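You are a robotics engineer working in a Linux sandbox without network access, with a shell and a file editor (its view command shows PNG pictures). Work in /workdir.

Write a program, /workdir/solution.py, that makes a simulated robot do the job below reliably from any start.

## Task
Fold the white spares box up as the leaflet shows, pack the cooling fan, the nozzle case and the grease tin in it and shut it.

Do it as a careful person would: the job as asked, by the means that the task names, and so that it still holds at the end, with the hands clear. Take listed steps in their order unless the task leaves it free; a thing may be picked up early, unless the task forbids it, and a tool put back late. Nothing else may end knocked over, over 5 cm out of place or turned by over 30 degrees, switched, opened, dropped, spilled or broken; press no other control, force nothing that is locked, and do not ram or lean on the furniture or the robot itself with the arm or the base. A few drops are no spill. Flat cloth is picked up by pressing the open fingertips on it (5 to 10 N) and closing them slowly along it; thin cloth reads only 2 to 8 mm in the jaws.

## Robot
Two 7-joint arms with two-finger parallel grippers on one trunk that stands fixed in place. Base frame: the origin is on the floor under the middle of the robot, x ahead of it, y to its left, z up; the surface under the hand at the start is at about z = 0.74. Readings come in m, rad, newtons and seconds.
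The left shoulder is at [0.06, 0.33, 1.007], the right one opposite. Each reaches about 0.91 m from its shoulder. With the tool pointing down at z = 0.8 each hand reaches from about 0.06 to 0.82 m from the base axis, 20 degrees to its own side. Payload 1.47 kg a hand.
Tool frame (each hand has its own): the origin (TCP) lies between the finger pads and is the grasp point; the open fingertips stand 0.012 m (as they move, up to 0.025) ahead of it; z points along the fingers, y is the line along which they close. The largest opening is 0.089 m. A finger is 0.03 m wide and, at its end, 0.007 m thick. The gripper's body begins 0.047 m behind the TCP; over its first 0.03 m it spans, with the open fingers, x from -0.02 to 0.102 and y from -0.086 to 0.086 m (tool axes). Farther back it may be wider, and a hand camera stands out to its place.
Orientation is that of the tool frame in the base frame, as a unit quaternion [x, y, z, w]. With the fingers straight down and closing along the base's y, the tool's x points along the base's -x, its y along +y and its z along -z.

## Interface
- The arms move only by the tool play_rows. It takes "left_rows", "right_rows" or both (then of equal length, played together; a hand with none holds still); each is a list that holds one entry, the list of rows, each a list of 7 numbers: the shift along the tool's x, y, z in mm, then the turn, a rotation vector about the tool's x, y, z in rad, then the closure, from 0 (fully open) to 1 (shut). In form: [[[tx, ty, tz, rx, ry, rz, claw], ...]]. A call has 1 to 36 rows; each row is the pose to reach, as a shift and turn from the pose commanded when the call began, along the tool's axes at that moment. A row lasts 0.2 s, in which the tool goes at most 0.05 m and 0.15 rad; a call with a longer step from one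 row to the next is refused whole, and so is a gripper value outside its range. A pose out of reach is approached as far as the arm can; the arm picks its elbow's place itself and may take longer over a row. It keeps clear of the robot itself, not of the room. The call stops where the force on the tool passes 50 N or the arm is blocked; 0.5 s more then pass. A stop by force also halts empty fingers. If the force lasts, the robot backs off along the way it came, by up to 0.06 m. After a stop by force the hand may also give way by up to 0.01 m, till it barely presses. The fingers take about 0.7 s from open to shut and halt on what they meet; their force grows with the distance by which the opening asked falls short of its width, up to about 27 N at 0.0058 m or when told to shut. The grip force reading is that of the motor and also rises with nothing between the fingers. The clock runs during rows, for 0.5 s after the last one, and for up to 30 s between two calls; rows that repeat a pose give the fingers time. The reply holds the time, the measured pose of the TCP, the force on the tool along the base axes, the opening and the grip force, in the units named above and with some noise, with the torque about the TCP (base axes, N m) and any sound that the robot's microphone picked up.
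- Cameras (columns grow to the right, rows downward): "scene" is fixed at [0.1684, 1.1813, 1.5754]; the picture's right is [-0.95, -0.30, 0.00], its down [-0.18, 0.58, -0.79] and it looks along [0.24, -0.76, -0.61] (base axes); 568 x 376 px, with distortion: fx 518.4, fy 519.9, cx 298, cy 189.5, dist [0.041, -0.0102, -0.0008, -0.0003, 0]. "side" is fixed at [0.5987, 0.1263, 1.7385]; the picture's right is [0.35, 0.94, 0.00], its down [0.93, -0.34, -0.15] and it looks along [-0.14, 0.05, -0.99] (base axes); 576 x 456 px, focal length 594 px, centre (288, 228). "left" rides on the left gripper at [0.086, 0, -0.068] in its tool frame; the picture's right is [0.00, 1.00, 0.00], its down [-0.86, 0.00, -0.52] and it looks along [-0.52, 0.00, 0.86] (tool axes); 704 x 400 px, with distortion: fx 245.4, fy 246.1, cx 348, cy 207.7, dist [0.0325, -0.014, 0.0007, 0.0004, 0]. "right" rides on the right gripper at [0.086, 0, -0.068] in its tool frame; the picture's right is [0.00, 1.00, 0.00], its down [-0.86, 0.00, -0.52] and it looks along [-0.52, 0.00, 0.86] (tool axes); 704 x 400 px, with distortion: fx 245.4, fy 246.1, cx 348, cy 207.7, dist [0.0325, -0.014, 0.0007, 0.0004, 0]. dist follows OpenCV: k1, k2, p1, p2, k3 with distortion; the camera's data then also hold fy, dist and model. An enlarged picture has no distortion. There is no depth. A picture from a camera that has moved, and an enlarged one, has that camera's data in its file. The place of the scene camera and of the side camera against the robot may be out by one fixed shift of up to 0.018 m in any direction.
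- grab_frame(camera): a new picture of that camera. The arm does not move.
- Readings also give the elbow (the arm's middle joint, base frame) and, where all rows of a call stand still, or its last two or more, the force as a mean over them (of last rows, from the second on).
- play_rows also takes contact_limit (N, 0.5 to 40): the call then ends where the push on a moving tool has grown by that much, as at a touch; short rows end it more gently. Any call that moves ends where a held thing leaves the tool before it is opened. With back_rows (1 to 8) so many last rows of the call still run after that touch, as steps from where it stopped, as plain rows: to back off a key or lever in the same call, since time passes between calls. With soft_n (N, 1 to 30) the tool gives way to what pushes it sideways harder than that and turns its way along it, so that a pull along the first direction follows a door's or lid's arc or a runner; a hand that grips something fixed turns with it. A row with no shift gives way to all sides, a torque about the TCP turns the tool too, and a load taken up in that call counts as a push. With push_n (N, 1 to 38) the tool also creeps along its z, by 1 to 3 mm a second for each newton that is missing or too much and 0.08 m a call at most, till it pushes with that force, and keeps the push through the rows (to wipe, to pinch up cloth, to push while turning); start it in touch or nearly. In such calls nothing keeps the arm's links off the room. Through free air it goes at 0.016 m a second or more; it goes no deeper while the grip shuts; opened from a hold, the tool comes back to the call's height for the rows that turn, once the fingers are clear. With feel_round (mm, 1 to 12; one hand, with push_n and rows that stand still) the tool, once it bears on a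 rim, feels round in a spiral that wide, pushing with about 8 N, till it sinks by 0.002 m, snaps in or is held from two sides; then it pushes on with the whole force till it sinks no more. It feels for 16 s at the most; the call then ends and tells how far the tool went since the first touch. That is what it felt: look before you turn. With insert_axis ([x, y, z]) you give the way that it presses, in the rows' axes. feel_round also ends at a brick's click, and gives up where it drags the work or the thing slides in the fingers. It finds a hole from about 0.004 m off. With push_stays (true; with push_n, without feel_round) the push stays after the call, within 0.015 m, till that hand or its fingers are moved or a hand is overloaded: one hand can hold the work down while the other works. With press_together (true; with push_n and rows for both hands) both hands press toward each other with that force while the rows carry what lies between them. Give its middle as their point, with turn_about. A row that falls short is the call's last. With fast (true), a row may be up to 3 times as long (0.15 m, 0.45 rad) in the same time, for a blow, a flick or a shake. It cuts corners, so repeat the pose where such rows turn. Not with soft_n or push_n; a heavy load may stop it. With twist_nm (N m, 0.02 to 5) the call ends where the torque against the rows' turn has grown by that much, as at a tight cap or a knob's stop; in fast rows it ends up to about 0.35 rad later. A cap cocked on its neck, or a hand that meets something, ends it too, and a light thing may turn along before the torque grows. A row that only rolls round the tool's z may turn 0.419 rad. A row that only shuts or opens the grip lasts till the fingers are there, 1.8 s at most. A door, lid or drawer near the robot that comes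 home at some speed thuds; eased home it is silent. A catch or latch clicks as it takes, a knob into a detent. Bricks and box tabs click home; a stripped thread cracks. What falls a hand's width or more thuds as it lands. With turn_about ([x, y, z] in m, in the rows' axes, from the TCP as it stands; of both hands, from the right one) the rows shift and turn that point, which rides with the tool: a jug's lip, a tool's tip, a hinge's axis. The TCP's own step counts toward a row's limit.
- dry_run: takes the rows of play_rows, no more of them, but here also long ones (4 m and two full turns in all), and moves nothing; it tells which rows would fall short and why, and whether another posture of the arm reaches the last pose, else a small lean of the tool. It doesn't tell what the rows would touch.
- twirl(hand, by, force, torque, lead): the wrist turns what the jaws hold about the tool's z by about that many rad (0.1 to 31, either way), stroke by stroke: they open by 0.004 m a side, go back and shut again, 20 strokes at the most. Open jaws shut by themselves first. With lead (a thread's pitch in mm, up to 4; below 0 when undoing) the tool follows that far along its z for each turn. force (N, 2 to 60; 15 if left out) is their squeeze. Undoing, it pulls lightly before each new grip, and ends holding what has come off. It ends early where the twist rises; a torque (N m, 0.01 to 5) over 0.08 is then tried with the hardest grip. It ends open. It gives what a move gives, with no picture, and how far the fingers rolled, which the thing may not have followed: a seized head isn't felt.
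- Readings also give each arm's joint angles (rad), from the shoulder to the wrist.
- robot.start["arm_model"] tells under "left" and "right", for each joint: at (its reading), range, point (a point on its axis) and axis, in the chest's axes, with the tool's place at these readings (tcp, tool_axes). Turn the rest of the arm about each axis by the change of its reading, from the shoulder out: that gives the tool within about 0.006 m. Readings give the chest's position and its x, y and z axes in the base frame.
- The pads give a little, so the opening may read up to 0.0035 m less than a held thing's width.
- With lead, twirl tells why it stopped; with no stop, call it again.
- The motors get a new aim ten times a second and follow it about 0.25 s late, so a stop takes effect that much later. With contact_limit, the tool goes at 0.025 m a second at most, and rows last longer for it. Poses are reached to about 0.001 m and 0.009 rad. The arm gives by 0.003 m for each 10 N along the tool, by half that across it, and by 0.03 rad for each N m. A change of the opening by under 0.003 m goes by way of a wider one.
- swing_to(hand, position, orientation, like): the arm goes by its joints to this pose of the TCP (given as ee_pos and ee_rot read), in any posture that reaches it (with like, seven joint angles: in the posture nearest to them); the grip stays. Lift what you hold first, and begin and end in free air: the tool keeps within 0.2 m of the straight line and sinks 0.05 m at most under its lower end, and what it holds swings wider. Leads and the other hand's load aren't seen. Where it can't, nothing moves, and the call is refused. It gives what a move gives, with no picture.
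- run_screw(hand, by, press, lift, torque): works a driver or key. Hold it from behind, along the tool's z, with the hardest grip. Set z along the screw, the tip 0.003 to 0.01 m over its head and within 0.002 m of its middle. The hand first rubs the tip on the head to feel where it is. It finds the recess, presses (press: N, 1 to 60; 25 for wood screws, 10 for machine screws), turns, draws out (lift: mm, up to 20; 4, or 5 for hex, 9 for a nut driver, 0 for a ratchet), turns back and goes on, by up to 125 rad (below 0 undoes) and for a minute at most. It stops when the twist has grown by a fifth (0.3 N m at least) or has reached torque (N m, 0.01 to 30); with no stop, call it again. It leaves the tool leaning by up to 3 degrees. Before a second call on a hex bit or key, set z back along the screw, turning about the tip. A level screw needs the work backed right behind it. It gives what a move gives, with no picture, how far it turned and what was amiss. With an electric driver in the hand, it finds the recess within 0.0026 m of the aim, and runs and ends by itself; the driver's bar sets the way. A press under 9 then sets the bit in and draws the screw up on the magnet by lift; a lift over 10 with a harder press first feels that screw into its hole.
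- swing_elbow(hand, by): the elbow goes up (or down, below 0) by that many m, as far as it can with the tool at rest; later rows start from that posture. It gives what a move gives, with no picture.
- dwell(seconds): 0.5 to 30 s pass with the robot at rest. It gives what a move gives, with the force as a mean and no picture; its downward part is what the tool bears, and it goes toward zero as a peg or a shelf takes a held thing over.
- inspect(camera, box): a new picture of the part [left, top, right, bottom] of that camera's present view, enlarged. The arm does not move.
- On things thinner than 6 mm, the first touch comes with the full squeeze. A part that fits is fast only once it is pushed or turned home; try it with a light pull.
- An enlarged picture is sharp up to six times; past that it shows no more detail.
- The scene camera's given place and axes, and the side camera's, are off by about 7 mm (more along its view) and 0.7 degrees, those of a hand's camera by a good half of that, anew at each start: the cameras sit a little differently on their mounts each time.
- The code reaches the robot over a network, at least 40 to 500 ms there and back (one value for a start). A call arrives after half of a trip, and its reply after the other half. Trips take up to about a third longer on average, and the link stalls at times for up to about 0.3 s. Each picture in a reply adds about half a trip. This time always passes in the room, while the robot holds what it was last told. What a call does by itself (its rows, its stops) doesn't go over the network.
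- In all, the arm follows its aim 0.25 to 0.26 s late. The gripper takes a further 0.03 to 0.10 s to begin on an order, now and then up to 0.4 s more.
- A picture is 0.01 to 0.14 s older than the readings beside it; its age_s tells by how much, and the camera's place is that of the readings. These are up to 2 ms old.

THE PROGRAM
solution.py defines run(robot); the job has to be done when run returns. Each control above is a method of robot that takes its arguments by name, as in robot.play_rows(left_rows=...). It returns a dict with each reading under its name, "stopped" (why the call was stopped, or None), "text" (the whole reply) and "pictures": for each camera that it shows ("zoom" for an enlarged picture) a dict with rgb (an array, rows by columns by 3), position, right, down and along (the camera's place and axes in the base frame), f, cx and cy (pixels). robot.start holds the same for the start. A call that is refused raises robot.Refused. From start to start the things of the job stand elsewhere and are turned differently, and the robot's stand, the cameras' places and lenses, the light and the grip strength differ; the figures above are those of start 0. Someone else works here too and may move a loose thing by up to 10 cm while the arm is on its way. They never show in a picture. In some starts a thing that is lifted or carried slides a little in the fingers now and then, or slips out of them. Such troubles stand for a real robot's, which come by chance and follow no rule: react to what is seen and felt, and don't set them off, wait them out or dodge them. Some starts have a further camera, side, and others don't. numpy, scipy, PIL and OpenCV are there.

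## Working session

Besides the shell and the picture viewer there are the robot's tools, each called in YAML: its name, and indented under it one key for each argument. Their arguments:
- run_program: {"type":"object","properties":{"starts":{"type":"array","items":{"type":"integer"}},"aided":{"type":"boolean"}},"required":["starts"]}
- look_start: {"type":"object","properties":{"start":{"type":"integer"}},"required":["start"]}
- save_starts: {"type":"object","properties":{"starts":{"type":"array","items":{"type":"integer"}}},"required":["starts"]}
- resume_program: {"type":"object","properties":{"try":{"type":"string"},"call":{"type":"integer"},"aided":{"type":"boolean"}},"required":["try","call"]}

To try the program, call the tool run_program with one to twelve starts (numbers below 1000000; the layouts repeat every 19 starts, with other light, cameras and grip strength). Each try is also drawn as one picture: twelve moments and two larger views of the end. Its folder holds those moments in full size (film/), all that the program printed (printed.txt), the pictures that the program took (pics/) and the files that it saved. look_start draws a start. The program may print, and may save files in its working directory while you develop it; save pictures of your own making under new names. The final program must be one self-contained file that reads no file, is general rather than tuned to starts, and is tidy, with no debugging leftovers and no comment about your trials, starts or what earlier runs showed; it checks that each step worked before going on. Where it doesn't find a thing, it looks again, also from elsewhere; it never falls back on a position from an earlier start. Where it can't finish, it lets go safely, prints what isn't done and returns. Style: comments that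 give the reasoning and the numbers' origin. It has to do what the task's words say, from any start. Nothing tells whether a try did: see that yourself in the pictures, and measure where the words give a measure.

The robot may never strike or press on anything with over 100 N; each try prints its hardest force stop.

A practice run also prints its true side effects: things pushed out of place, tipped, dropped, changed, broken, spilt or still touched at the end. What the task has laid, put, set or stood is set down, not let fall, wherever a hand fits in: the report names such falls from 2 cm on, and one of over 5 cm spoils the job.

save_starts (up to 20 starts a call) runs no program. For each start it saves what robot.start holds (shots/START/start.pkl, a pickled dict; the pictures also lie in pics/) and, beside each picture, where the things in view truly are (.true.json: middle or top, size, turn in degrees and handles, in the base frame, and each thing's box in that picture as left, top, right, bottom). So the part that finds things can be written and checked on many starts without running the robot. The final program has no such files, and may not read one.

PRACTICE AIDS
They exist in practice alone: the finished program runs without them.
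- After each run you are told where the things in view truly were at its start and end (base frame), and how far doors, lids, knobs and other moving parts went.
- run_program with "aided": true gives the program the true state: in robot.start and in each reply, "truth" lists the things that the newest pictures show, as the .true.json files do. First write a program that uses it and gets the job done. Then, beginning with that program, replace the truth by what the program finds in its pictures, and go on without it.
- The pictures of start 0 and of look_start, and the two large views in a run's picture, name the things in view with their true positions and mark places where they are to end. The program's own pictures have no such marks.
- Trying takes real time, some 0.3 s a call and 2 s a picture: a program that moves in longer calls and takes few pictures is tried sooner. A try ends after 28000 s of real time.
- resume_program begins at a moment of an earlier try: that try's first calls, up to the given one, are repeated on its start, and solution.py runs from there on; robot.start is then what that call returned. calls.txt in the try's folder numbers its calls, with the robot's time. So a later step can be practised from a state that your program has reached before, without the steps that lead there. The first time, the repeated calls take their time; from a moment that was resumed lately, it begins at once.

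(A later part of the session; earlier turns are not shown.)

```bash
cd /workdir; ls; wc -l src/* old/*; cat mk.py; cat src/a_base.py
```

```text
__pycache__
lib.py
lib0.py
lib1.py
mk.py
mk.sh
mont.py
old
pics
pv.py
runs
shots
solution.py
src
start0
t1.py
t2.py
t3.py
t4.py
t5.py
t6.py
t7.py
t8.py
t9.py
truth_dump.py
v
  210 src/a_base.py
  100 src/b_box.py
  167 src/c_see.py
   99 src/d_table.py
   39 src/dev.txt
  166 src/i_poses.py
  398 src/j_job.py
   17 src/z_run.py
  159 old/a_base.py
  168 old/b_fold.py
   82 old/c_lid.py
   43 old/dev.py
 1648 total
"""mk.py final | mk.py [from=runs/X:step] [last=step] [extra=file]"""
import sys,glob,base64,py_compile,pickle
a=dict(x.split('=') for x in sys.argv[1:] if '=' in x)
s=''.join(open(f).read() for f in sorted(glob.glob('/workdir/src/*.py')))
if 'final' in sys.argv: s=''.join(l for l in s.splitlines(True) if not l.rstrip().endswith('#D'))
else:
    s+=open('/workdir/src/dev.txt').read()
    if 'from' in a:
        d,n=a['from'].split(':'); b=open(f'{d}/state_{n}.pkl','rb').read()
        s+=f"FIRST={a.get('first',n)!r}\nSTATE={base64.b64encode(b)!r}\n"; print('resume at call',pickle.loads(b)['n'])
    if 'last' in a: s+=f"LAST={a['last']!r}\n"
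    if 'extra' in a: s+=open(a['extra']).read()
open('/workdir/solution.py','w').write(s); py_compile.compile('/workdir/solution.py',doraise=True); print(len(s.splitlines()),'lines')
import cv2
import numpy as np
from scipy.ndimage import gaussian_filter1d, map_coordinates
from scipy.optimize import least_squares, minimize
from scipy.spatial.transform import Rotation

# ---------------------------------------------------------------------------------------------
# Poses. Lengths are in mm and angles in degrees throughout; a pose is a 4 x 4 matrix.
# ---------------------------------------------------------------------------------------------


def sin(a):
    return np.sin(np.radians(a))


def cos(a):
    return np.cos(np.radians(a))


def vec(*v):
    return np.array(v, float)


def shift(x=0.0, y=0.0, z=0.0):
    pose = np.eye(4)
    pose[:3, 3] = x, y, z
    return pose


def turn(axis, angle):
    i, j = {'x': (1, 2), 'y': (2, 0), 'z': (0, 1)}[axis]
    pose = np.eye(4)
    pose[i, i] = pose[j, j] = cos(angle)
    pose[j, i], pose[i, j] = sin(angle), -sin(angle)
    return pose


inv = np.linalg.inv


def apply(pose, points):
    return np.asarray(points, float) @ pose[:3, :3].T + pose[:3, 3]


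def facing(camera, lean=0.0, toward=0.0):
    """Fingers down, the hand's camera on the side `camera`, the wrist leaning to the side `toward`."""
    return turn('z', toward) @ turn('y', lean) @ turn('z', camera - toward) @ turn('x', 180)


def put(point, attitude, tool_point):
    """The tool pose with that attitude which has `tool_point` (tool frame) at `point`."""
    return shift(*point) @ attitude @ shift(*(-np.asarray(tool_point, float)))


# ---------------------------------------------------------------------------------------------
# The arms
# ---------------------------------------------------------------------------------------------
OPEN = 89.0


def tip_z(gap):
    """How far the fingertips stand ahead of the TCP: they swing from 25 (shut) to 12 (open)."""
    return np.interp(gap, np.linspace(0, OPEN, 5), [25.0, 24.5, 22.3, 18.3, 12.0])


def tip(gap=0.0, finger=0, across=0.0):
    """A point on the fingertips: the middle (finger 0) or the end of a pad (finger -1 or 1)."""
    return vec(across, finger * gap / 2, tip_z(gap))


class Trouble(Exception):
    """A step that did not work."""


def hand_points(gap):
    """Corners of the hand in the tool frame: first the four of the fingertips, then the knuckles,
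    the camera and the wrist."""
    return np.array([(x, y * (gap / 2 + 7), tip_z(gap)) for x in (-15, 15) for y in (-1, 1)]
                    + [(x, y * (gap * 0.4 + 51), -50) for x in (-20, 20) for y in (-1, 1)]
                    + [(110, y, -68) for y in (-25, 25)]
                    + [(60 * cos(a), 60 * sin(a), z) for a in range(0, 360, 90) for z in (-120, -250)])


class Arm:
    def __init__(self, rig, side):
        self.rig, self.side = rig, side
        self.sign = 1 if side == 'left' else -1
        self.shoulder = vec(60, 330 * self.sign, 1007)
        self.aim, self.gap = self.pose, OPEN
        self.eye = Eye()

    def reading(self, name):
        return np.array(self.rig.last[f'{self.side}_{name}'], float)

    @property
    def pose(self):
        pose = shift(*self.reading('ee_pos') * 1000)
        pose[:3, :3] = Rotation.from_quat(self.reading('ee_rot')).as_matrix()
        return pose

    @property
    def force(self):
        return self.reading('ft_force')

    @property
    def width(self):
        return float(self.reading('grip_width')) * 1000

    def to_spare(self, position, attitude):
        """How far those poses are from the arm's full stretch (mm) and from the wrist's stop (degrees).
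        By the arm's model the wrist's bend lies 247 behind the TCP and 76 toward the shoulder, and
        upper arm and forearm make 649. The last joint, good for 175 either way, is at 0 with the
        camera pointing away from the shoulder."""
        back = self.shoulder - (position - 247 * attitude[:3, 2])
        along = back @ attitude[:3, 2]
        across = np.sqrt(np.sum(back ** 2, -1) - along ** 2)
        roll = np.degrees(np.arctan2(back @ attitude[:3, 1], -back @ attitude[:3, 0]))
        return 649 - np.hypot(along, across - 76), 175 - abs(roll)

    def steps(self, way, speed):
        """Cuts a way (poses, or pairs of pose and finger gap) into rows of 0.2 s; speed in mm/s."""
        out, here, gap = [], self.aim, self.gap
        for item in way:
            goal, new_gap = item if isinstance(item, tuple) else (item, gap)
            move = inv(here) @ goal
            spin = Rotation.from_matrix(move[:3, :3]).as_rotvec()
            angle = np.linalg.norm(spin)
            n = int(np.ceil(max(1, np.linalg.norm(move[:3, 3]) / (0.2 * speed) - 1e-6, angle / 0.13)))
            for k in np.arange(1, n + 1) / n:
                part = shift(*move[:3, 3] * k)
                part[:3, :3] = Rotation.from_rotvec(spin * k).as_matrix()
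                out.append((here @ part, gap + (new_gap - gap) * k))
            here, gap = goal, new_gap
        return out

    def rows(self, steps):
        """Those steps as rows from the present aim, which then moves on to their end."""
        rows = []
        for pose, gap in steps:
            move = inv(self.aim) @ pose
            spin = Rotation.from_matrix(move[:3, :3]).as_rotvec()
            rows.append([float(v) for v in (*move[:3, 3], *spin, np.clip(1 - gap / OPEN, 0, 1))])
        self.aim, self.gap = steps[-1]
        return {f'{self.side}_rows': [rows]}

    def follow(self, way, speed=200.0, rest=0, loaded=False, push=None, **options):
        """Plays a way, then `rest` rows at its end. Rows count from the commanded pose, which in free
        air is the measured one; `loaded` carries on from the last aim, so that a preload stays. `push`
        is a force (base frame) that the tool keeps up meanwhile. Returns whether it ended at a touch."""
        if not loaded:
            self.aim = self.pose
        steps = self.steps(way, speed)
        steps += steps[-1:] * rest
        for first in range(0, len(steps), 36):
            if push is not None:
                size = float(np.linalg.norm(push))
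                options.update(push_n=size, insert_axis=[float(v) for v in self.aim[:3, :3].T @ push / size])
            stopped = self.rig.call('play_rows', **self.rows(steps[first:first + 36]), **options)['stopped']
            if stopped:
                self.aim = self.pose
                if 'contact_limit' in options:
                    return True
                raise Trouble(f'the {self.side} hand was {stopped}')
        return False

    def go(self, pose, gap=None, **options):
        return self.follow([(pose, self.gap if gap is None else gap)], **options)

    def rise(self, height, speed=100.0):
        """Straight up, till the TCP is at least that high over the table."""
        self.go(shift(z=max(0.0, TABLE + height - self.pose[2, 3])) @ self.pose, speed=speed)

    def travel(self, pose, gap=None, over=110.0):
        """To that pose by way of a height that clears the box's walls."""
        start, gap = self.pose, self.gap if gap is None else gap
        up, across = (shift(z=max(0.0, TABLE + over - p[2, 3])) @ p for p in (start, pose))
        self.follow([up, (across, gap), pose])
        if np.linalg.norm(self.pose[:3, 3] - pose[:3, 3]) > 8:
            raise Trouble(f'the {self.side} hand did not get to {np.round(pose[:3, 3])}')

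    def swing(self, pose):
        """By the joints to a pose high over the table, into the plain posture with the elbow up."""
        out = pose[:3, 3] - self.shoulder
        bearing = -self.sign * np.arctan2(out[1], out[0])
        roll = (bearing + self.sign * np.arctan2(pose[1, 0], pose[0, 0]) + np.pi) % (2 * np.pi) - np.pi
        self.rig.call('swing_to', hand=self.side, position=[float(v) for v in pose[:3, 3] / 1000],
                      orientation=[float(v) for v in Rotation.from_matrix(pose[:3, :3]).as_quat()],
                      like=[float(bearing), -0.4, 0.0, 2.1, 0.0, 1.5, float(roll)])
        self.aim = self.pose

    def view(self):
        return View(self.rig.call('grab_frame', camera=self.side)['pictures'][self.side], self.eye)


class Rig:
    def __init__(self, robot):
        self.robot, self.last = robot, robot.start
        self.left, self.right = Arm(self, 'left'), Arm(self, 'right')
        self.clicks = 0

    def call(self, name, **arguments):
        try:
            reply = getattr(self.robot, name)(**arguments)
        except self.robot.Refused as why:
            raise Trouble(f'{name} was refused: {why}') from why
        dev_call(self, name, arguments, reply)  #D
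        if 'left_ee_pos' in reply:
            self.last = reply
        self.clicks += sum(line.count('click') for line in reply['text'].splitlines() if line.startswith('heard'))
        return reply
```

```bash
cd /workdir; cat src/b_box.py src/c_see.py
```

```text
# ---------------------------------------------------------------------------------------------
# The box. Its frame lies on the table under the middle of its floor: y runs from the front wall
# to the lid, x to the right as seen from the front. Sizes are measured from enlarged pictures.
# ---------------------------------------------------------------------------------------------
TABLE = 740.0
CARD = 3.0
SIDES = {-1: 'left', 1: 'right'}
ENDS = {-1: 'front', 1: 'back'}


class Panel:
    """A convex piece of the flat blank. It leaves its parent at `hinge`, in the direction `out`."""

    def __init__(self, parent, hinge, out, corners):
        self.parent = parent
        self.frame = shift(*hinge) @ turn('z', out + 180)  # y along the crease, x toward the parent
        self.unframe = inv(shift(z=CARD / 2) @ self.frame)
        self.corners = cv2.convexHull(np.array(corners, np.float32))[:, 0].astype(float)
        self.width = -apply(inv(self.frame), np.c_[self.corners, 0 * self.corners[:, 0]])[:, 0].min()
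        planes, marks = [(0, 0, 1, -CARD), (0, 0, -1, 0)], []
        for a, b in zip(self.corners, np.roll(self.corners, -1, 0)):
            length = np.linalg.norm(b - a)
            along = (b - a) / length
            normal = vec(along[1], -along[0])
            planes.append((*normal, 0, -normal @ a))
            marks += [(*a + s * along, z, *normal, 0) for s in np.arange(2.5, length - 2, 4) for z in (0, CARD)]
        self.planes = np.array(planes, float)  # the two white faces, then the cut edges
        self.marks = np.array(marks)           # points round both faces, with their outward normals

    def bend(self, angle):
        return shift(z=CARD / 2) @ self.frame @ turn('y', angle) @ self.unframe


def make_panels():
    def across(*half):
        return [(s * x, y) for x, y in half for s in SIDES]

    panels = {
        'floor': Panel(None, (0, 0), 0, across((91.5, -81.5), (91.5, 81.5))),
        'front wall': Panel('floor', (0, -81.5), -90, across((93.5, -81.5), (93.5, -131))),
        'wall top': Panel('front wall', (0, -131), -90, across((93.5, -131), (93.5, -137.5))),
        'inner wall': Panel('wall top', (0, -137.5), -90, across((89.2, -137.5), (86.5, -185))),
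        'back wall': Panel('floor', (0, 81.5), 90, across((91.7, 81.5), (91.7, 131))),
        'lid': Panel('back wall', (0, 131), 90, across((88.2, 131), (88.2, 284))),
        'lid flap': Panel('lid', (0, 284), 90, across((83, 284), (71.5, 325.5)))}
    for s, side in SIDES.items():
        def mirrored(*corners):
            return [(s * x, y) for x, y in corners]

        panels[f'{side} side'] = Panel('floor', (s * 91.5, 0), 90 - 90 * s, mirrored(
            (91.5, -78.5), (141, -78.5), (141, 78.5), (91.5, 78.5)))
        panels[f'{side} lid wing'] = Panel('lid', (s * 88.2, 207), 90 - 90 * s, mirrored(
            (88.2, 135.5), (104.5, 145.5), (119.5, 163), (128.7, 182), (128.7, 262), (88.2, 277.5)))
        panels[f'{side} tab'] = Panel('inner wall', (s * 51, -185), -90, mirrored(
            (34, -185), (68, -185), (66, -188), (36, -188)))
        for e, end in ENDS.items():
            far = e * 137 - 1.5
            panels[f'{side} {end} ear'] = Panel(f'{side} side', (s * 116, e * 78.5), 90 * e, mirrored(
                (94.5, e * 78.5), (139.2, e * 78.5), (139.2, far - e * 20), (129.2, far), (94.5, far)))
    return panels


PANELS = make_panels()


class Box:
    """Where the box stands (x, y, yaw) and how far each panel is folded up from its parent."""

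    def __init__(self, place, angle=None):
        self.place = vec(*place)
        self.angle = dict(angle or dict.fromkeys(PANELS, 0.0))

    @property
    def pose(self):
        return shift(*self.place[:2], TABLE) @ turn('z', self.place[2])

    def poses(self):
        """For each panel, what takes its points from the flat blank to the base frame."""
        poses = {None: self.pose}
        for name, panel in PANELS.items():
            angle = self.angle[name]
            poses[name] = poses[panel.parent] @ panel.bend(angle) if angle else poses[panel.parent]
        del poses[None]
        return poses

    def cast(self, origin, rays):
        """For each ray, the number of the panel whose white face it meets first, else -1."""
        nearest, white = np.full(len(rays), np.inf), np.full(len(rays), -1)
        for number, (name, pose) in enumerate(self.poses().items()):
            planes = PANELS[name].planes @ inv(pose)
            rate = rays @ planes[:, :3].T + 1e-12
            cross = -(planes[:, :3] @ origin + planes[:, 3]) / rate
            entry = np.where(rate < 0, cross, -np.inf)
            first = entry.max(1)
            hit = (first > 0) & (first < nearest) & (first < np.where(rate > 0, cross, np.inf).min(1))
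            nearest[hit] = first[hit]
            white[hit] = np.where(entry[hit].argmax(1) < 2, number, -1)
        return white


# ---------------------------------------------------------------------------------------------
# Seeing. Card and table are about equally bright, but log(blue / red), here "blueness", is 0.43
# higher on the card in any light or shadow. The card's cut edges are brown like the table.
# ---------------------------------------------------------------------------------------------
WHITE = 0.43
DARK = -1.6  # log brightness against the lit table below which a pixel is a finger, not a shadow


class Eye:
    """A hand's camera: how it sits on its mount (turn in degrees, shift) and how it sees the table."""

    def __init__(self):
        self.mount = np.zeros(6)
        self.table = None


class View:
    def __init__(self, picture, eye):
        self.eye = eye
        self.lens = np.array([[picture['f'], 0, picture['cx'] - 0.5],
                              [0, picture.get('fy', picture['f']), picture['cy'] - 0.5], [0, 0, 1]])
        rgb = cv2.undistort(np.float32(picture['rgb']), self.lens, vec(*picture.get('dist', [0] * 5)))
        red, green, blue = np.log(cv2.GaussianBlur(rgb, (0, 0), 0.7) + 2).transpose(2, 0, 1)
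        self.nominal = shift(*vec(*picture['position']) * 1000)
        self.nominal[:3, :3] = np.array([picture[axis] for axis in ('right', 'down', 'along')]).T
        colours = np.dstack([blue - red, green - red, red])
        bright = colours[red > np.percentile(red, 95) - 0.5]
        if eye.table is None:  # the bright pixels fall into two groups; the less blue one is the table
            split = bright[:, 0].mean()
            for _ in range(8):
                split = (np.median(bright[bright[:, 0] < split, 0]) + np.median(bright[bright[:, 0] >= split, 0])) / 2
            eye.table = np.median(bright[bright[:, 0] < split], 0)[:2]
        self.colours = np.float32(colours - [*eye.table, np.median(bright[:, 2])])  # all 0 on the lit table

    @property
    def pose(self):
        mount = shift(*self.eye.mount[3:])
        mount[:3, :3] = Rotation.from_rotvec(self.eye.mount[:3], degrees=True).as_matrix()
        return self.nominal @ mount

    def project(self, points):
        seen = apply(inv(self.pose), points) @ self.lens.T
        return seen[..., :2] / np.maximum(seen[..., 2:], 1e-3)

    def rays(self, pixels):
        return np.c_[pixels, np.ones(len(pixels))] @ (self.pose[:3, :3] @ inv(self.lens)).T

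    def at(self, pixels, channel):
        """Blueness (0), greenness (1) or log brightness (2) at those pixels; nan outside the picture."""
        return map_coordinates(self.colours[..., channel], (pixels[..., 1], pixels[..., 0]), order=1, cval=np.nan)

    def whiteness(self, points):
        """1 on card, 0 on the table; nan where unseen, or too dark to tell, as on the fingers."""
        pixels = self.project(points)
        return np.where(self.at(pixels, 2) > -1.1, np.clip(self.at(pixels, 0) / WHITE, 0, 1), np.nan)


def grid(middle, half, step, z):
    """Points on a level square; rows run along y, columns along x."""
    line = np.arange(-half, half + 0.1, step)
    x, y = np.meshgrid(middle[0] + line, middle[1] + line)
    return np.dstack([x, y, np.full_like(x, z)])


def mean_of(layers, unknown):
    layers = np.array(layers)
    count = np.isfinite(layers).sum(0)
    return np.where(count > 0, np.nansum(layers, 0) / np.maximum(count, 1), unknown)


def search(box, views, span, turns):
    """Puts the box where its outline matches best, within `span` of its place and those turns."""
    step, half = 4.0, 360
    points = grid(box.place, half, step, TABLE + CARD)
    origin = views[0].pose[:3, 3]
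    shape = np.float32(box.cast(origin, points.reshape(-1, 3) - origin) >= 0).reshape(points.shape[:2])
    outline = shape - cv2.GaussianBlur(shape, (0, 0), 3)
    points = grid(box.place, half + span, step, TABLE + CARD)
    white = np.float32(mean_of([view.whiteness(points) for view in views], 0.5))
    found = []
    for angle in turns:
        turned = cv2.warpAffine(outline, cv2.getRotationMatrix2D((half / step,) * 2, -float(angle), 1), outline.shape)
        _, score, _, (i, j) = cv2.minMaxLoc(cv2.matchTemplate(white, turned, cv2.TM_CCORR))
        found.append((score, i * step - span, j * step - span, angle))
    box.place += max(found)[1:]


def outline_in(box, view, names):
    """The points on the outline of those panels where that view should show white against brown:
    for each its panel, its place on the blank, its pixel and the outward normal in the picture."""
    poses, found = box.poses(), []
    for number, name in enumerate(PANELS):
        if name in names:
            marks = PANELS[name].marks
            above = apply(inv(poses[name]), view.pose[:3, 3])[2] > CARD / 2
            marks = marks[(marks[:, 2] > 0) == above]
            along = np.cross(marks[:, 3:], (0, 0, 1))
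            pixel, ahead, beyond = (view.project(apply(poses[name], marks[:, :3] + d)) for d in (0, along, marks[:, 3:]))
            normal = (ahead - pixel)[:, ::-1] * (1, -1)
            normal *= np.sign(np.sum(normal * (beyond - pixel), 1, keepdims=True))
            normal /= np.linalg.norm(normal, axis=1, keepdims=True) + 1e-9
            found.append(np.c_[np.full(len(marks), number), marks[:, :3], pixel, normal])
    found = np.vstack(found)
    found = found[view.at(found[:, 4:6], 2) > DARK]
    inside, outside = (box.cast(view.pose[:3, 3], view.rays(found[:, 4:6] + d * found[:, 6:])) for d in (-1.5, 1.8))
    found = found[(inside == found[:, 0]) & (outside < 0)]
    return found[:, 0].astype(int), found[:, 1:4], found[:, 4:6], found[:, 6:]


def edge_offsets(view, pixels, normals, reach):
    """How far along each normal the blueness drops most steeply; nan where it doesn't drop."""
    line = np.arange(-reach - 3, reach + 3.1, 0.5)
    probes = pixels[:, None] + line[:, None] * normals[:, None]
    lit = view.at(probes, 2) > DARK
    drop = -gaussian_filter1d(np.where(lit, view.at(probes, 0), np.nan), 1.2, order=1, truncate=3)
    a, b, c, line = drop[:, :-2], drop[:, 1:-1], drop[:, 2:], line[1:-1]
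    # A step of a third of WHITE, blurred over a pixel or two, still drops by 0.02 in half a pixel.
    peaks = np.where((b > 0.02) & (b >= a) & (b > c) & (abs(line) <= reach), b / (1 + (line / reach) ** 2), 0)
    best = np.arange(len(peaks)), peaks.argmax(1)
    return np.where(peaks[best] > 0, (line + 0.25 * (a - c) / (a - 2 * b + c - 1e-9))[best], np.nan)


def fit(box, views, slack, eyes=()):
    """Moves the box, the panels in `slack` (name: likely error of its angle) and the mounts of those
    `eyes` till the outline lies on the edges in the views. Returns, for each view, how many outline
    points then lie within a pixel of an edge, and how many were in sight."""
    count = 3 + len(slack)
    start = np.r_[box.place, [box.angle[name] for name in slack], np.zeros(6 * len(eyes))]
    spread = np.r_[10, 10, 4, list(slack.values()), [0.5, 0.5, 0.5, 4, 4, 4] * len(eyes)]

    def misses(values):
        box.place = values[:3].copy()
        box.angle.update(zip(slack, values[3:]))
        for eye, mount in zip(eyes, values[count:].reshape(-1, 6)):
            eye.mount = mount.copy()
        poses = np.array(list(box.poses().values()))
        return [np.sum((view.project(np.einsum('nij,nj->ni', poses[panel, :3], marks)) - edge) * normal, 1)
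                for view, (panel, marks, edge, normal, _) in zip(views, matches)]

    values = np.concatenate([start[:count], *(eye.mount for eye in eyes)])
    for reach in (9, 6, 3, 2):
        matches = []
        for view in views:
            panel, marks, pixels, normals = outline_in(box, view, PANELS)
            offset = edge_offsets(view, pixels, normals, reach)
            ok = np.isfinite(offset)
            matches.append((panel[ok], np.c_[marks, np.ones(len(ok))][ok],
                            (pixels + offset[:, None] * normals)[ok], normals[ok], len(ok)))
        # Neighbouring outline points err together, so each counts for a third against the expectations.
        values = least_squares(lambda v: np.concatenate([*misses(v), 3 * (v - start) / spread]), values, x_scale=spread,
                               loss='soft_l1' if reach > 5 else 'cauchy', f_scale=reach / 4, xtol=1e-4, ftol=1e-4).x
    return [(int(np.sum(abs(miss) < 1)), match[-1]) for miss, match in zip(misses(values), matches)]


def sweep(box, view, name, angles):
    """Sets that panel to the angle at which the view shows most of its outline, and its children's."""
    family = [name]
    for other, panel in PANELS.items():
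        if panel.parent in family:
            family.append(other)
    scores = []
    for box.angle[name] in angles:
        offset = edge_offsets(view, *outline_in(box, view, family)[2:], 2.5)
        scores.append(np.sum(np.where(np.isfinite(offset), 1 - (offset / 3) ** 2, -0.3)))
    box.angle[name] = float(angles[int(np.argmax(scores))])
```

```bash
cd /workdir; cat src/d_table.py src/i_poses.py
```

```text
# ---------------------------------------------------------------------------------------------
# The table, the leaflet and the three spares
# ---------------------------------------------------------------------------------------------
SPARE_HEIGHT = 20.0
SPARES = {'nozzle case': (78, 46), 'cooling fan': (50, 50), 'grease tin': (45, 45)}


def strongest_step(points, values, angles):
    """The straight line across which a map rises most: a frame on it, its x along the rise."""
    slope = np.dstack(np.gradient(cv2.GaussianBlur(np.float32(values), (0, 0), 1))[::-1])
    steep = np.linalg.norm(slope, axis=2) > 0.02
    found = []
    for angle in angles:
        way = vec(cos(angle), sin(angle))
        rise, edges = np.histogram(points[steep][:, :2] @ way, np.arange(-1500, 1500), weights=slope[steep] @ way)
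        rise = gaussian_filter1d(rise, 4)
        found.append((rise.max(), angle, edges[rise.argmax()] + 0.5))
    _, angle, offset = max(found)
    return turn('z', angle) @ shift(offset, 0, TABLE)


class Room:
    """The table's near edge and its two ends, and the leaflet's foot, from views of the flat blank."""

    def __init__(self, views, box):
        points = grid((500, 150), 680, 4, TABLE)
        votes = np.zeros(points.shape[:2])
        for view in views:
            blue, green, bright = (view.at(view.project(points), channel) for channel in range(3))
            votes += (abs(blue) < 0.16) & (abs(green) < 0.05) & (bright > -0.6)
        blank = box.cast(vec(*box.place[:2], 1e5), points.reshape(-1, 3) - (*box.place[:2], 1e5)) >= 0
        votes[cv2.dilate(np.uint8(blank.reshape(votes.shape)), np.ones((3, 3))) > 0] = len(views)
        votes = cv2.morphologyEx(votes, cv2.MORPH_CLOSE, np.ones((5, 5)))
        near = strongest_step(points, votes, np.arange(-40, 40, 0.5))
        heading = np.degrees(np.arctan2(near[1, 0], near[0, 0]))
        self.edges = [near] + [strongest_step(points, votes * (apply(inv(near), points)[..., 0] < 300), [heading + a])
                               for a in (90, -90)]
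        hidden = (votes == 0) & (self.on_table(points) > 15)
        self.leaflet = strongest_step(points, hidden & (apply(inv(near), points)[..., 0] < 640), heading + np.arange(-40, 40, 0.5))
        depth, along = apply(inv(self.leaflet), points[hidden])[:, :2].T
        along = np.sort(along[abs(depth - 16) < 10])
        self.leaflet_ends = max(np.split(along, np.flatnonzero(np.diff(along) > 12) + 1), key=len)[[0, -1]]

    def on_table(self, points):
        """How far inside the table's edges the points are."""
        return np.min([apply(inv(edge), points)[..., 0] for edge in self.edges], 0)

    def off_leaflet(self, points):
        """How far the points are from the leaflet, a tent 265 high whose face leans back 1 in 2."""
        depth, along, height = np.moveaxis(apply(inv(self.leaflet), points), -1, 0)
        return np.max([(height / 2 - depth) * 0.89, height - 265,
                       self.leaflet_ends[0] - along, along - self.leaflet_ends[1]], 0)


def find_spares(views, room, middle, half):
    """The spares near `middle`, each as (x, y, direction of its length). A point belongs to a
    spare's footprint if the views show the spare's colour both there and near its height over it.
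    Only the tin's lid is blue: its body mirrors the table."""
    step = 1.5
    low = grid(middle, half, step, TABLE + 2)
    layers = []
    for view in views:
        tints = []
        for points in (low, low + (0, 0, SPARE_HEIGHT - 4)):
            pixels = view.project(points)
            blue, green, bright = (view.at(pixels, channel) for channel in range(3))
            orange, azure = green < 0.3 * blue - 0.1, blue > 0.75
            tints.append(np.array([orange, (bright < -0.85) & (blue > -0.05) & ~orange & ~azure, azure]))
        tints[0][2] = True
        clear_of_fingers = pixels[..., 1] < view.lens[1, 2] + 0.17 * view.lens[1, 1]
        layers.append(np.where(np.isfinite(blue) & clear_of_fingers, tints[0] & tints[1], np.nan))
    masks = (mean_of(layers, 0) > 0.45) & (room.on_table(low) > 0) & (room.off_leaflet(low) > 0)
    found = {}
    for (name, size), mask in zip(SPARES.items(), masks):
        mask = cv2.morphologyEx(np.uint8(mask), cv2.MORPH_CLOSE, np.ones((5, 5)))
        best = 8  # a blob whose sides are further out than this is something else, or partly hidden
        for contour in cv2.findContours(mask, cv2.RETR_EXTERNAL, cv2.CHAIN_APPROX_NONE)[0]:
            if len(contour) < 60:
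                continue
            blob = cv2.drawContours(np.zeros_like(mask), [contour], -1, 1, -1)
            blob = cv2.morphologyEx(blob, cv2.MORPH_OPEN, cv2.getStructuringElement(cv2.MORPH_ELLIPSE, (5, 5))) > 0
            if blob.any():
                centre, sides, angle = cv2.minAreaRect(np.float32(low[blob][:, :2]))
                error = np.abs(np.sort(sides)[::-1] + step - size).max()
                if error < best:
                    best, found[name] = error, vec(*centre, angle + 90 * (sides[1] > sides[0]))
    return found


def off_spares(spares, points):
    """How far the points are from the nearest of those spares."""
    distance = np.full(points.shape[:-1], 1000.0)
    for name, (x, y, angle) in spares.items():
        local = apply(inv(shift(x, y, TABLE) @ turn('z', angle)), points)
        outside = np.maximum(abs(local) - (SPARES[name][0] / 2, SPARES[name][1] / 2, SPARE_HEIGHT), 0)
        distance = np.minimum(distance, np.linalg.norm(outside, axis=-1))
    return distance


# ---------------------------------------------------------------------------------------------
# Hand poses, in the frame of the box or of one of its creases
# ---------------------------------------------------------------------------------------------
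SHUT_TIP = np.array([(x, s * half, 25 - back) for x in (-15, 15) for s in (-1, 1)
                     for half, back in ((6, 0), (12.5, 10), (12.5, 22))])


def holding(arm, y, z=CARD, x=0.0):
    """Shut fingers on the card, the wrist leaning to the arm's own side, out of the other's way."""
    return put((x, y, z), facing(0, 30, 90 * arm.sign), tip())


def touching(point, normal, attitude):
    """The shut fingers against the face of a card whose middle plane passes `point`."""
    thickness = np.max(-(apply(attitude, SHUT_TIP) - apply(attitude, tip())) @ normal)
    return put(point + (CARD / 2 + thickness) * normal, attitude, tip())


class Crease:
    """A panel that one open finger raises from the table and folds over with its pad. The frame lies
    under the crease, x toward the panel's parent. `side` (1 or -1) is where along y the camera is."""

    def __init__(self, name, side, y=0.0, width=None):
        self.side = side
        self.frame = shift(y=y) @ PANELS[name].frame
        self.width = width or PANELS[name].width

    def attitude(self, back, roll=0.0, skew=0.0):
        return turn('z', self.side * skew) @ turn('y', -back) @ turn('x', -self.side * roll) @ facing(90 * self.side)

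    def edge(self, angle):
        """The lower corner of the free edge, with the panel up by `angle`."""
        return vec(-self.width * cos(angle) - 1.5 * sin(angle), 0, 1.5 + self.width * sin(angle) - 1.5 * cos(angle))

    def pad(self, point, back, gap, finger=1):
        """The outer finger's (1) or the inner finger's (-1) pad tip at `point`, the wrist leaning back."""
        return self.frame @ put(point, self.attitude(back), tip(gap, -finger * self.side)), gap

    def corner(self, x, z, back=5.0, roll=-2.0, skew=3.0):
        """The outer fingertip's leading corner at (x, z); as given it is the lowest and touches first."""
        return self.frame @ put((x, -15 * self.side, z), self.attitude(back, roll, skew), tip(OPEN, -self.side, -15))

    def landing(self, z=0.0):
        return self.corner(-self.width - 7, z)

    def arc(self, start, end):
        """The pad 9 below the free edge, from one angle to another. The fingers narrow as the panel
        comes over, so that the inner one stays off the holding hand."""
        way = []
        for angle in np.linspace(start, end, int(abs(end - start) / 8) + 2):
            slope = max(angle, 78)
            way.append(self.pad(self.edge(angle) - 9 * vec(-cos(slope), 0, sin(slope)),
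                                np.interp(angle, [110, 150], [12, -3]), np.interp(angle, [60, 110], [OPEN, 30])))
        return way


CREASES = {'front wall': Crease('front wall', -1, width=103.5), 'lid flap': Crease('lid flap', 1),
           **{f'{side} side': Crease(f'{side} side', -s, 25) for s, side in SIDES.items()},
           **{f'{side} lid wing': Crease(f'{side} lid wing', -s, 33) for s, side in SIDES.items()}}


def on_ear(s, e, stand, angle):
    """Shut fingers on the outer face of the ear at corner (s, e), 36 from its crease and 9 above the
    floor's, where the push hardly bends the side that carries it. `stand` is that side's angle."""
    up, inward, out = vec(s * cos(stand), 0, sin(stand)), vec(-s * sin(stand), 0, cos(stand)), vec(0, e, 0)
    point = vec(s * 91.5, e * 78.5, 1.5) + 9 * up + 36 * (out * cos(angle) + inward * sin(angle))
    return touching(point, out * sin(angle) - inward * cos(angle), facing(90 * e))


def on_side(s, angle):
    """Shut fingers on the outer face of a standing side, 35 up from its crease."""
    return touching(vec(s * (91.5 + 35 * cos(angle)), -45, 1.5 + 35 * sin(angle)),
                    vec(s * sin(angle), 0, -cos(angle)), facing(-90))


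def behind_lid(y, z, lean, gap=0.0):
    """The left hand leaning back from the lid, the tip of its rear finger at (y, z)."""
    return put((0, y, z), facing(0, lean, 90), tip(gap, 1)), gap


def before_flap(y, z, lean=20.0):
    """The right hand leaning back from the front wall, the far edge of its shut tips at (y, z)."""
    return put((0, y, z), facing(-90, lean, -90), tip(0, 0, -15)), 0.0


def round_back_wall(angle):
    """(y, z) of the lid's outer face, 180 from the back wall's crease, with both up by `angle`."""
    return 81.5 + 180 * cos(angle), 1.5 + 180 * sin(angle)


# ---------------------------------------------------------------------------------------------
# Where the box should stand
# ---------------------------------------------------------------------------------------------


def tray_poses(left, right):
    """The outermost poses of folding the tray: (arm, pose, gap, whether the fingers need the table)."""
    return [(right, holding(right, -55), 0, True), (left, holding(left, 35), 0, True),
            (right, CREASES['front wall'].landing(), OPEN, True),
            *((left, CREASES[f'{side} side'].landing(), OPEN, True) for side in SIDES.values()),
            *((arm, on_ear(s, arm.sign, 88, -35), 0, False) for s in SIDES for arm in (left, right))]


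def lid_poses(left, right):
    """The same for folding the lid, packing and shutting."""
    return [(right, holding(right, 170), 0, True), (left, *behind_lid(330, 30, 45), False),
            (right, *before_flap(-40, 56, 0), False), (right, shift(40, 33, 90) @ facing(-90), 60, False),
            *((left, CREASES[name].landing(), OPEN, True) for name in ('left lid wing', 'right lid wing', 'lid flap'))]


class Stage:
    """Judges places for the box. An ease of 0 is just possible, and 1 is comfortable."""

    def __init__(self, box, room, spares):
        self.place, self.room, self.spares = box.place, room, spares
        self.outline = np.vstack([apply(inv(box.pose) @ pose, PANELS[name].marks[::8, :3])
                                  for name, pose in box.poses().items()])

    @staticmethod
    def at(spots, yaw, points):
        return apply(turn('z', yaw), points) + np.c_[spots, np.full(len(spots), TABLE)][:, None]

    def clearance(self, spots, yaw):
        outline = self.at(spots, yaw, self.outline)
        return np.array([self.room.off_leaflet(outline).min(1), off_spares(self.spares, outline).min(1)])

    def ease(self, poses, spots, yaw):
        ease = [*(self.clearance(spots, yaw) - 8) / 15]
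        for arm, pose, gap, lands in poses:
            hand = self.at(spots, yaw, apply(pose, hand_points(gap)))
            reach, roll = arm.to_spare(self.at(spots, yaw, [pose[:3, 3]])[:, 0], turn('z', yaw) @ pose)
            ease += [(reach - 12) / 50, (roll - 5) / 20, (self.room.off_leaflet(hand).min(1) - 8) / 20,
                     (off_spares(self.spares, hand[:, :4]).min(1) - 10) / 15]
            if lands:
                ease.append((self.room.on_table(hand[:, :4]).min(1) - 5) / 15)
        return np.array(ease)

    def suits(self, poses):
        return self.ease(poses, self.place[None, :2], self.place[2]).min() >= 0

    def way_is_free(self, goal, grips):
        """Whether sliding straight there takes the box no nearer to anything than 6 mm, or than it is."""
        least = np.minimum(self.clearance(self.place[None, :2], self.place[2]) - 2, 6)
        for *spot, yaw in np.linspace(self.place, goal, 12)[1:]:
            if np.any(self.clearance([spot], yaw) < least):
                return False
            for arm, pose in grips:
                point = self.at([spot], yaw, [pose[:3, 3]])[0, 0]
                if min(arm.to_spare(point, turn('z', yaw) @ pose)[0], self.room.on_table(point) - 20) < 0:
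                    return False
        return True

    def best(self, poses, later, grips):
        """The easiest place for those poses, and if it can be for the later ones, that has a free way."""
        spots, places = grid((450, 130), 200, 8, 0)[:, 12:-12, :2].reshape(-1, 2), []
        for yaw in np.arange(-27.0, 28, 3):
            ease = self.ease(poses, spots, yaw)
            ok = ease.min(0) >= 0.15
            if ok.any():
                cost = np.sum(np.clip(1 - ease[:, ok], 0, 3) ** 2, 0) + 0.3 * (yaw / 27) ** 2
                cost += 0.5 * np.sum(np.clip(1 - self.ease(later, spots[ok], yaw), 0, 1.5) ** 2, 0)
                cost += np.linalg.norm(spots[ok] - self.place[:2], axis=1) / 1000
                places += [(c, *spot, yaw) for c, spot in zip(cost, spots[ok])]
        return next((vec(*place) for _, *place in sorted(places)[:600] if self.way_is_free(place, grips)), None)
```

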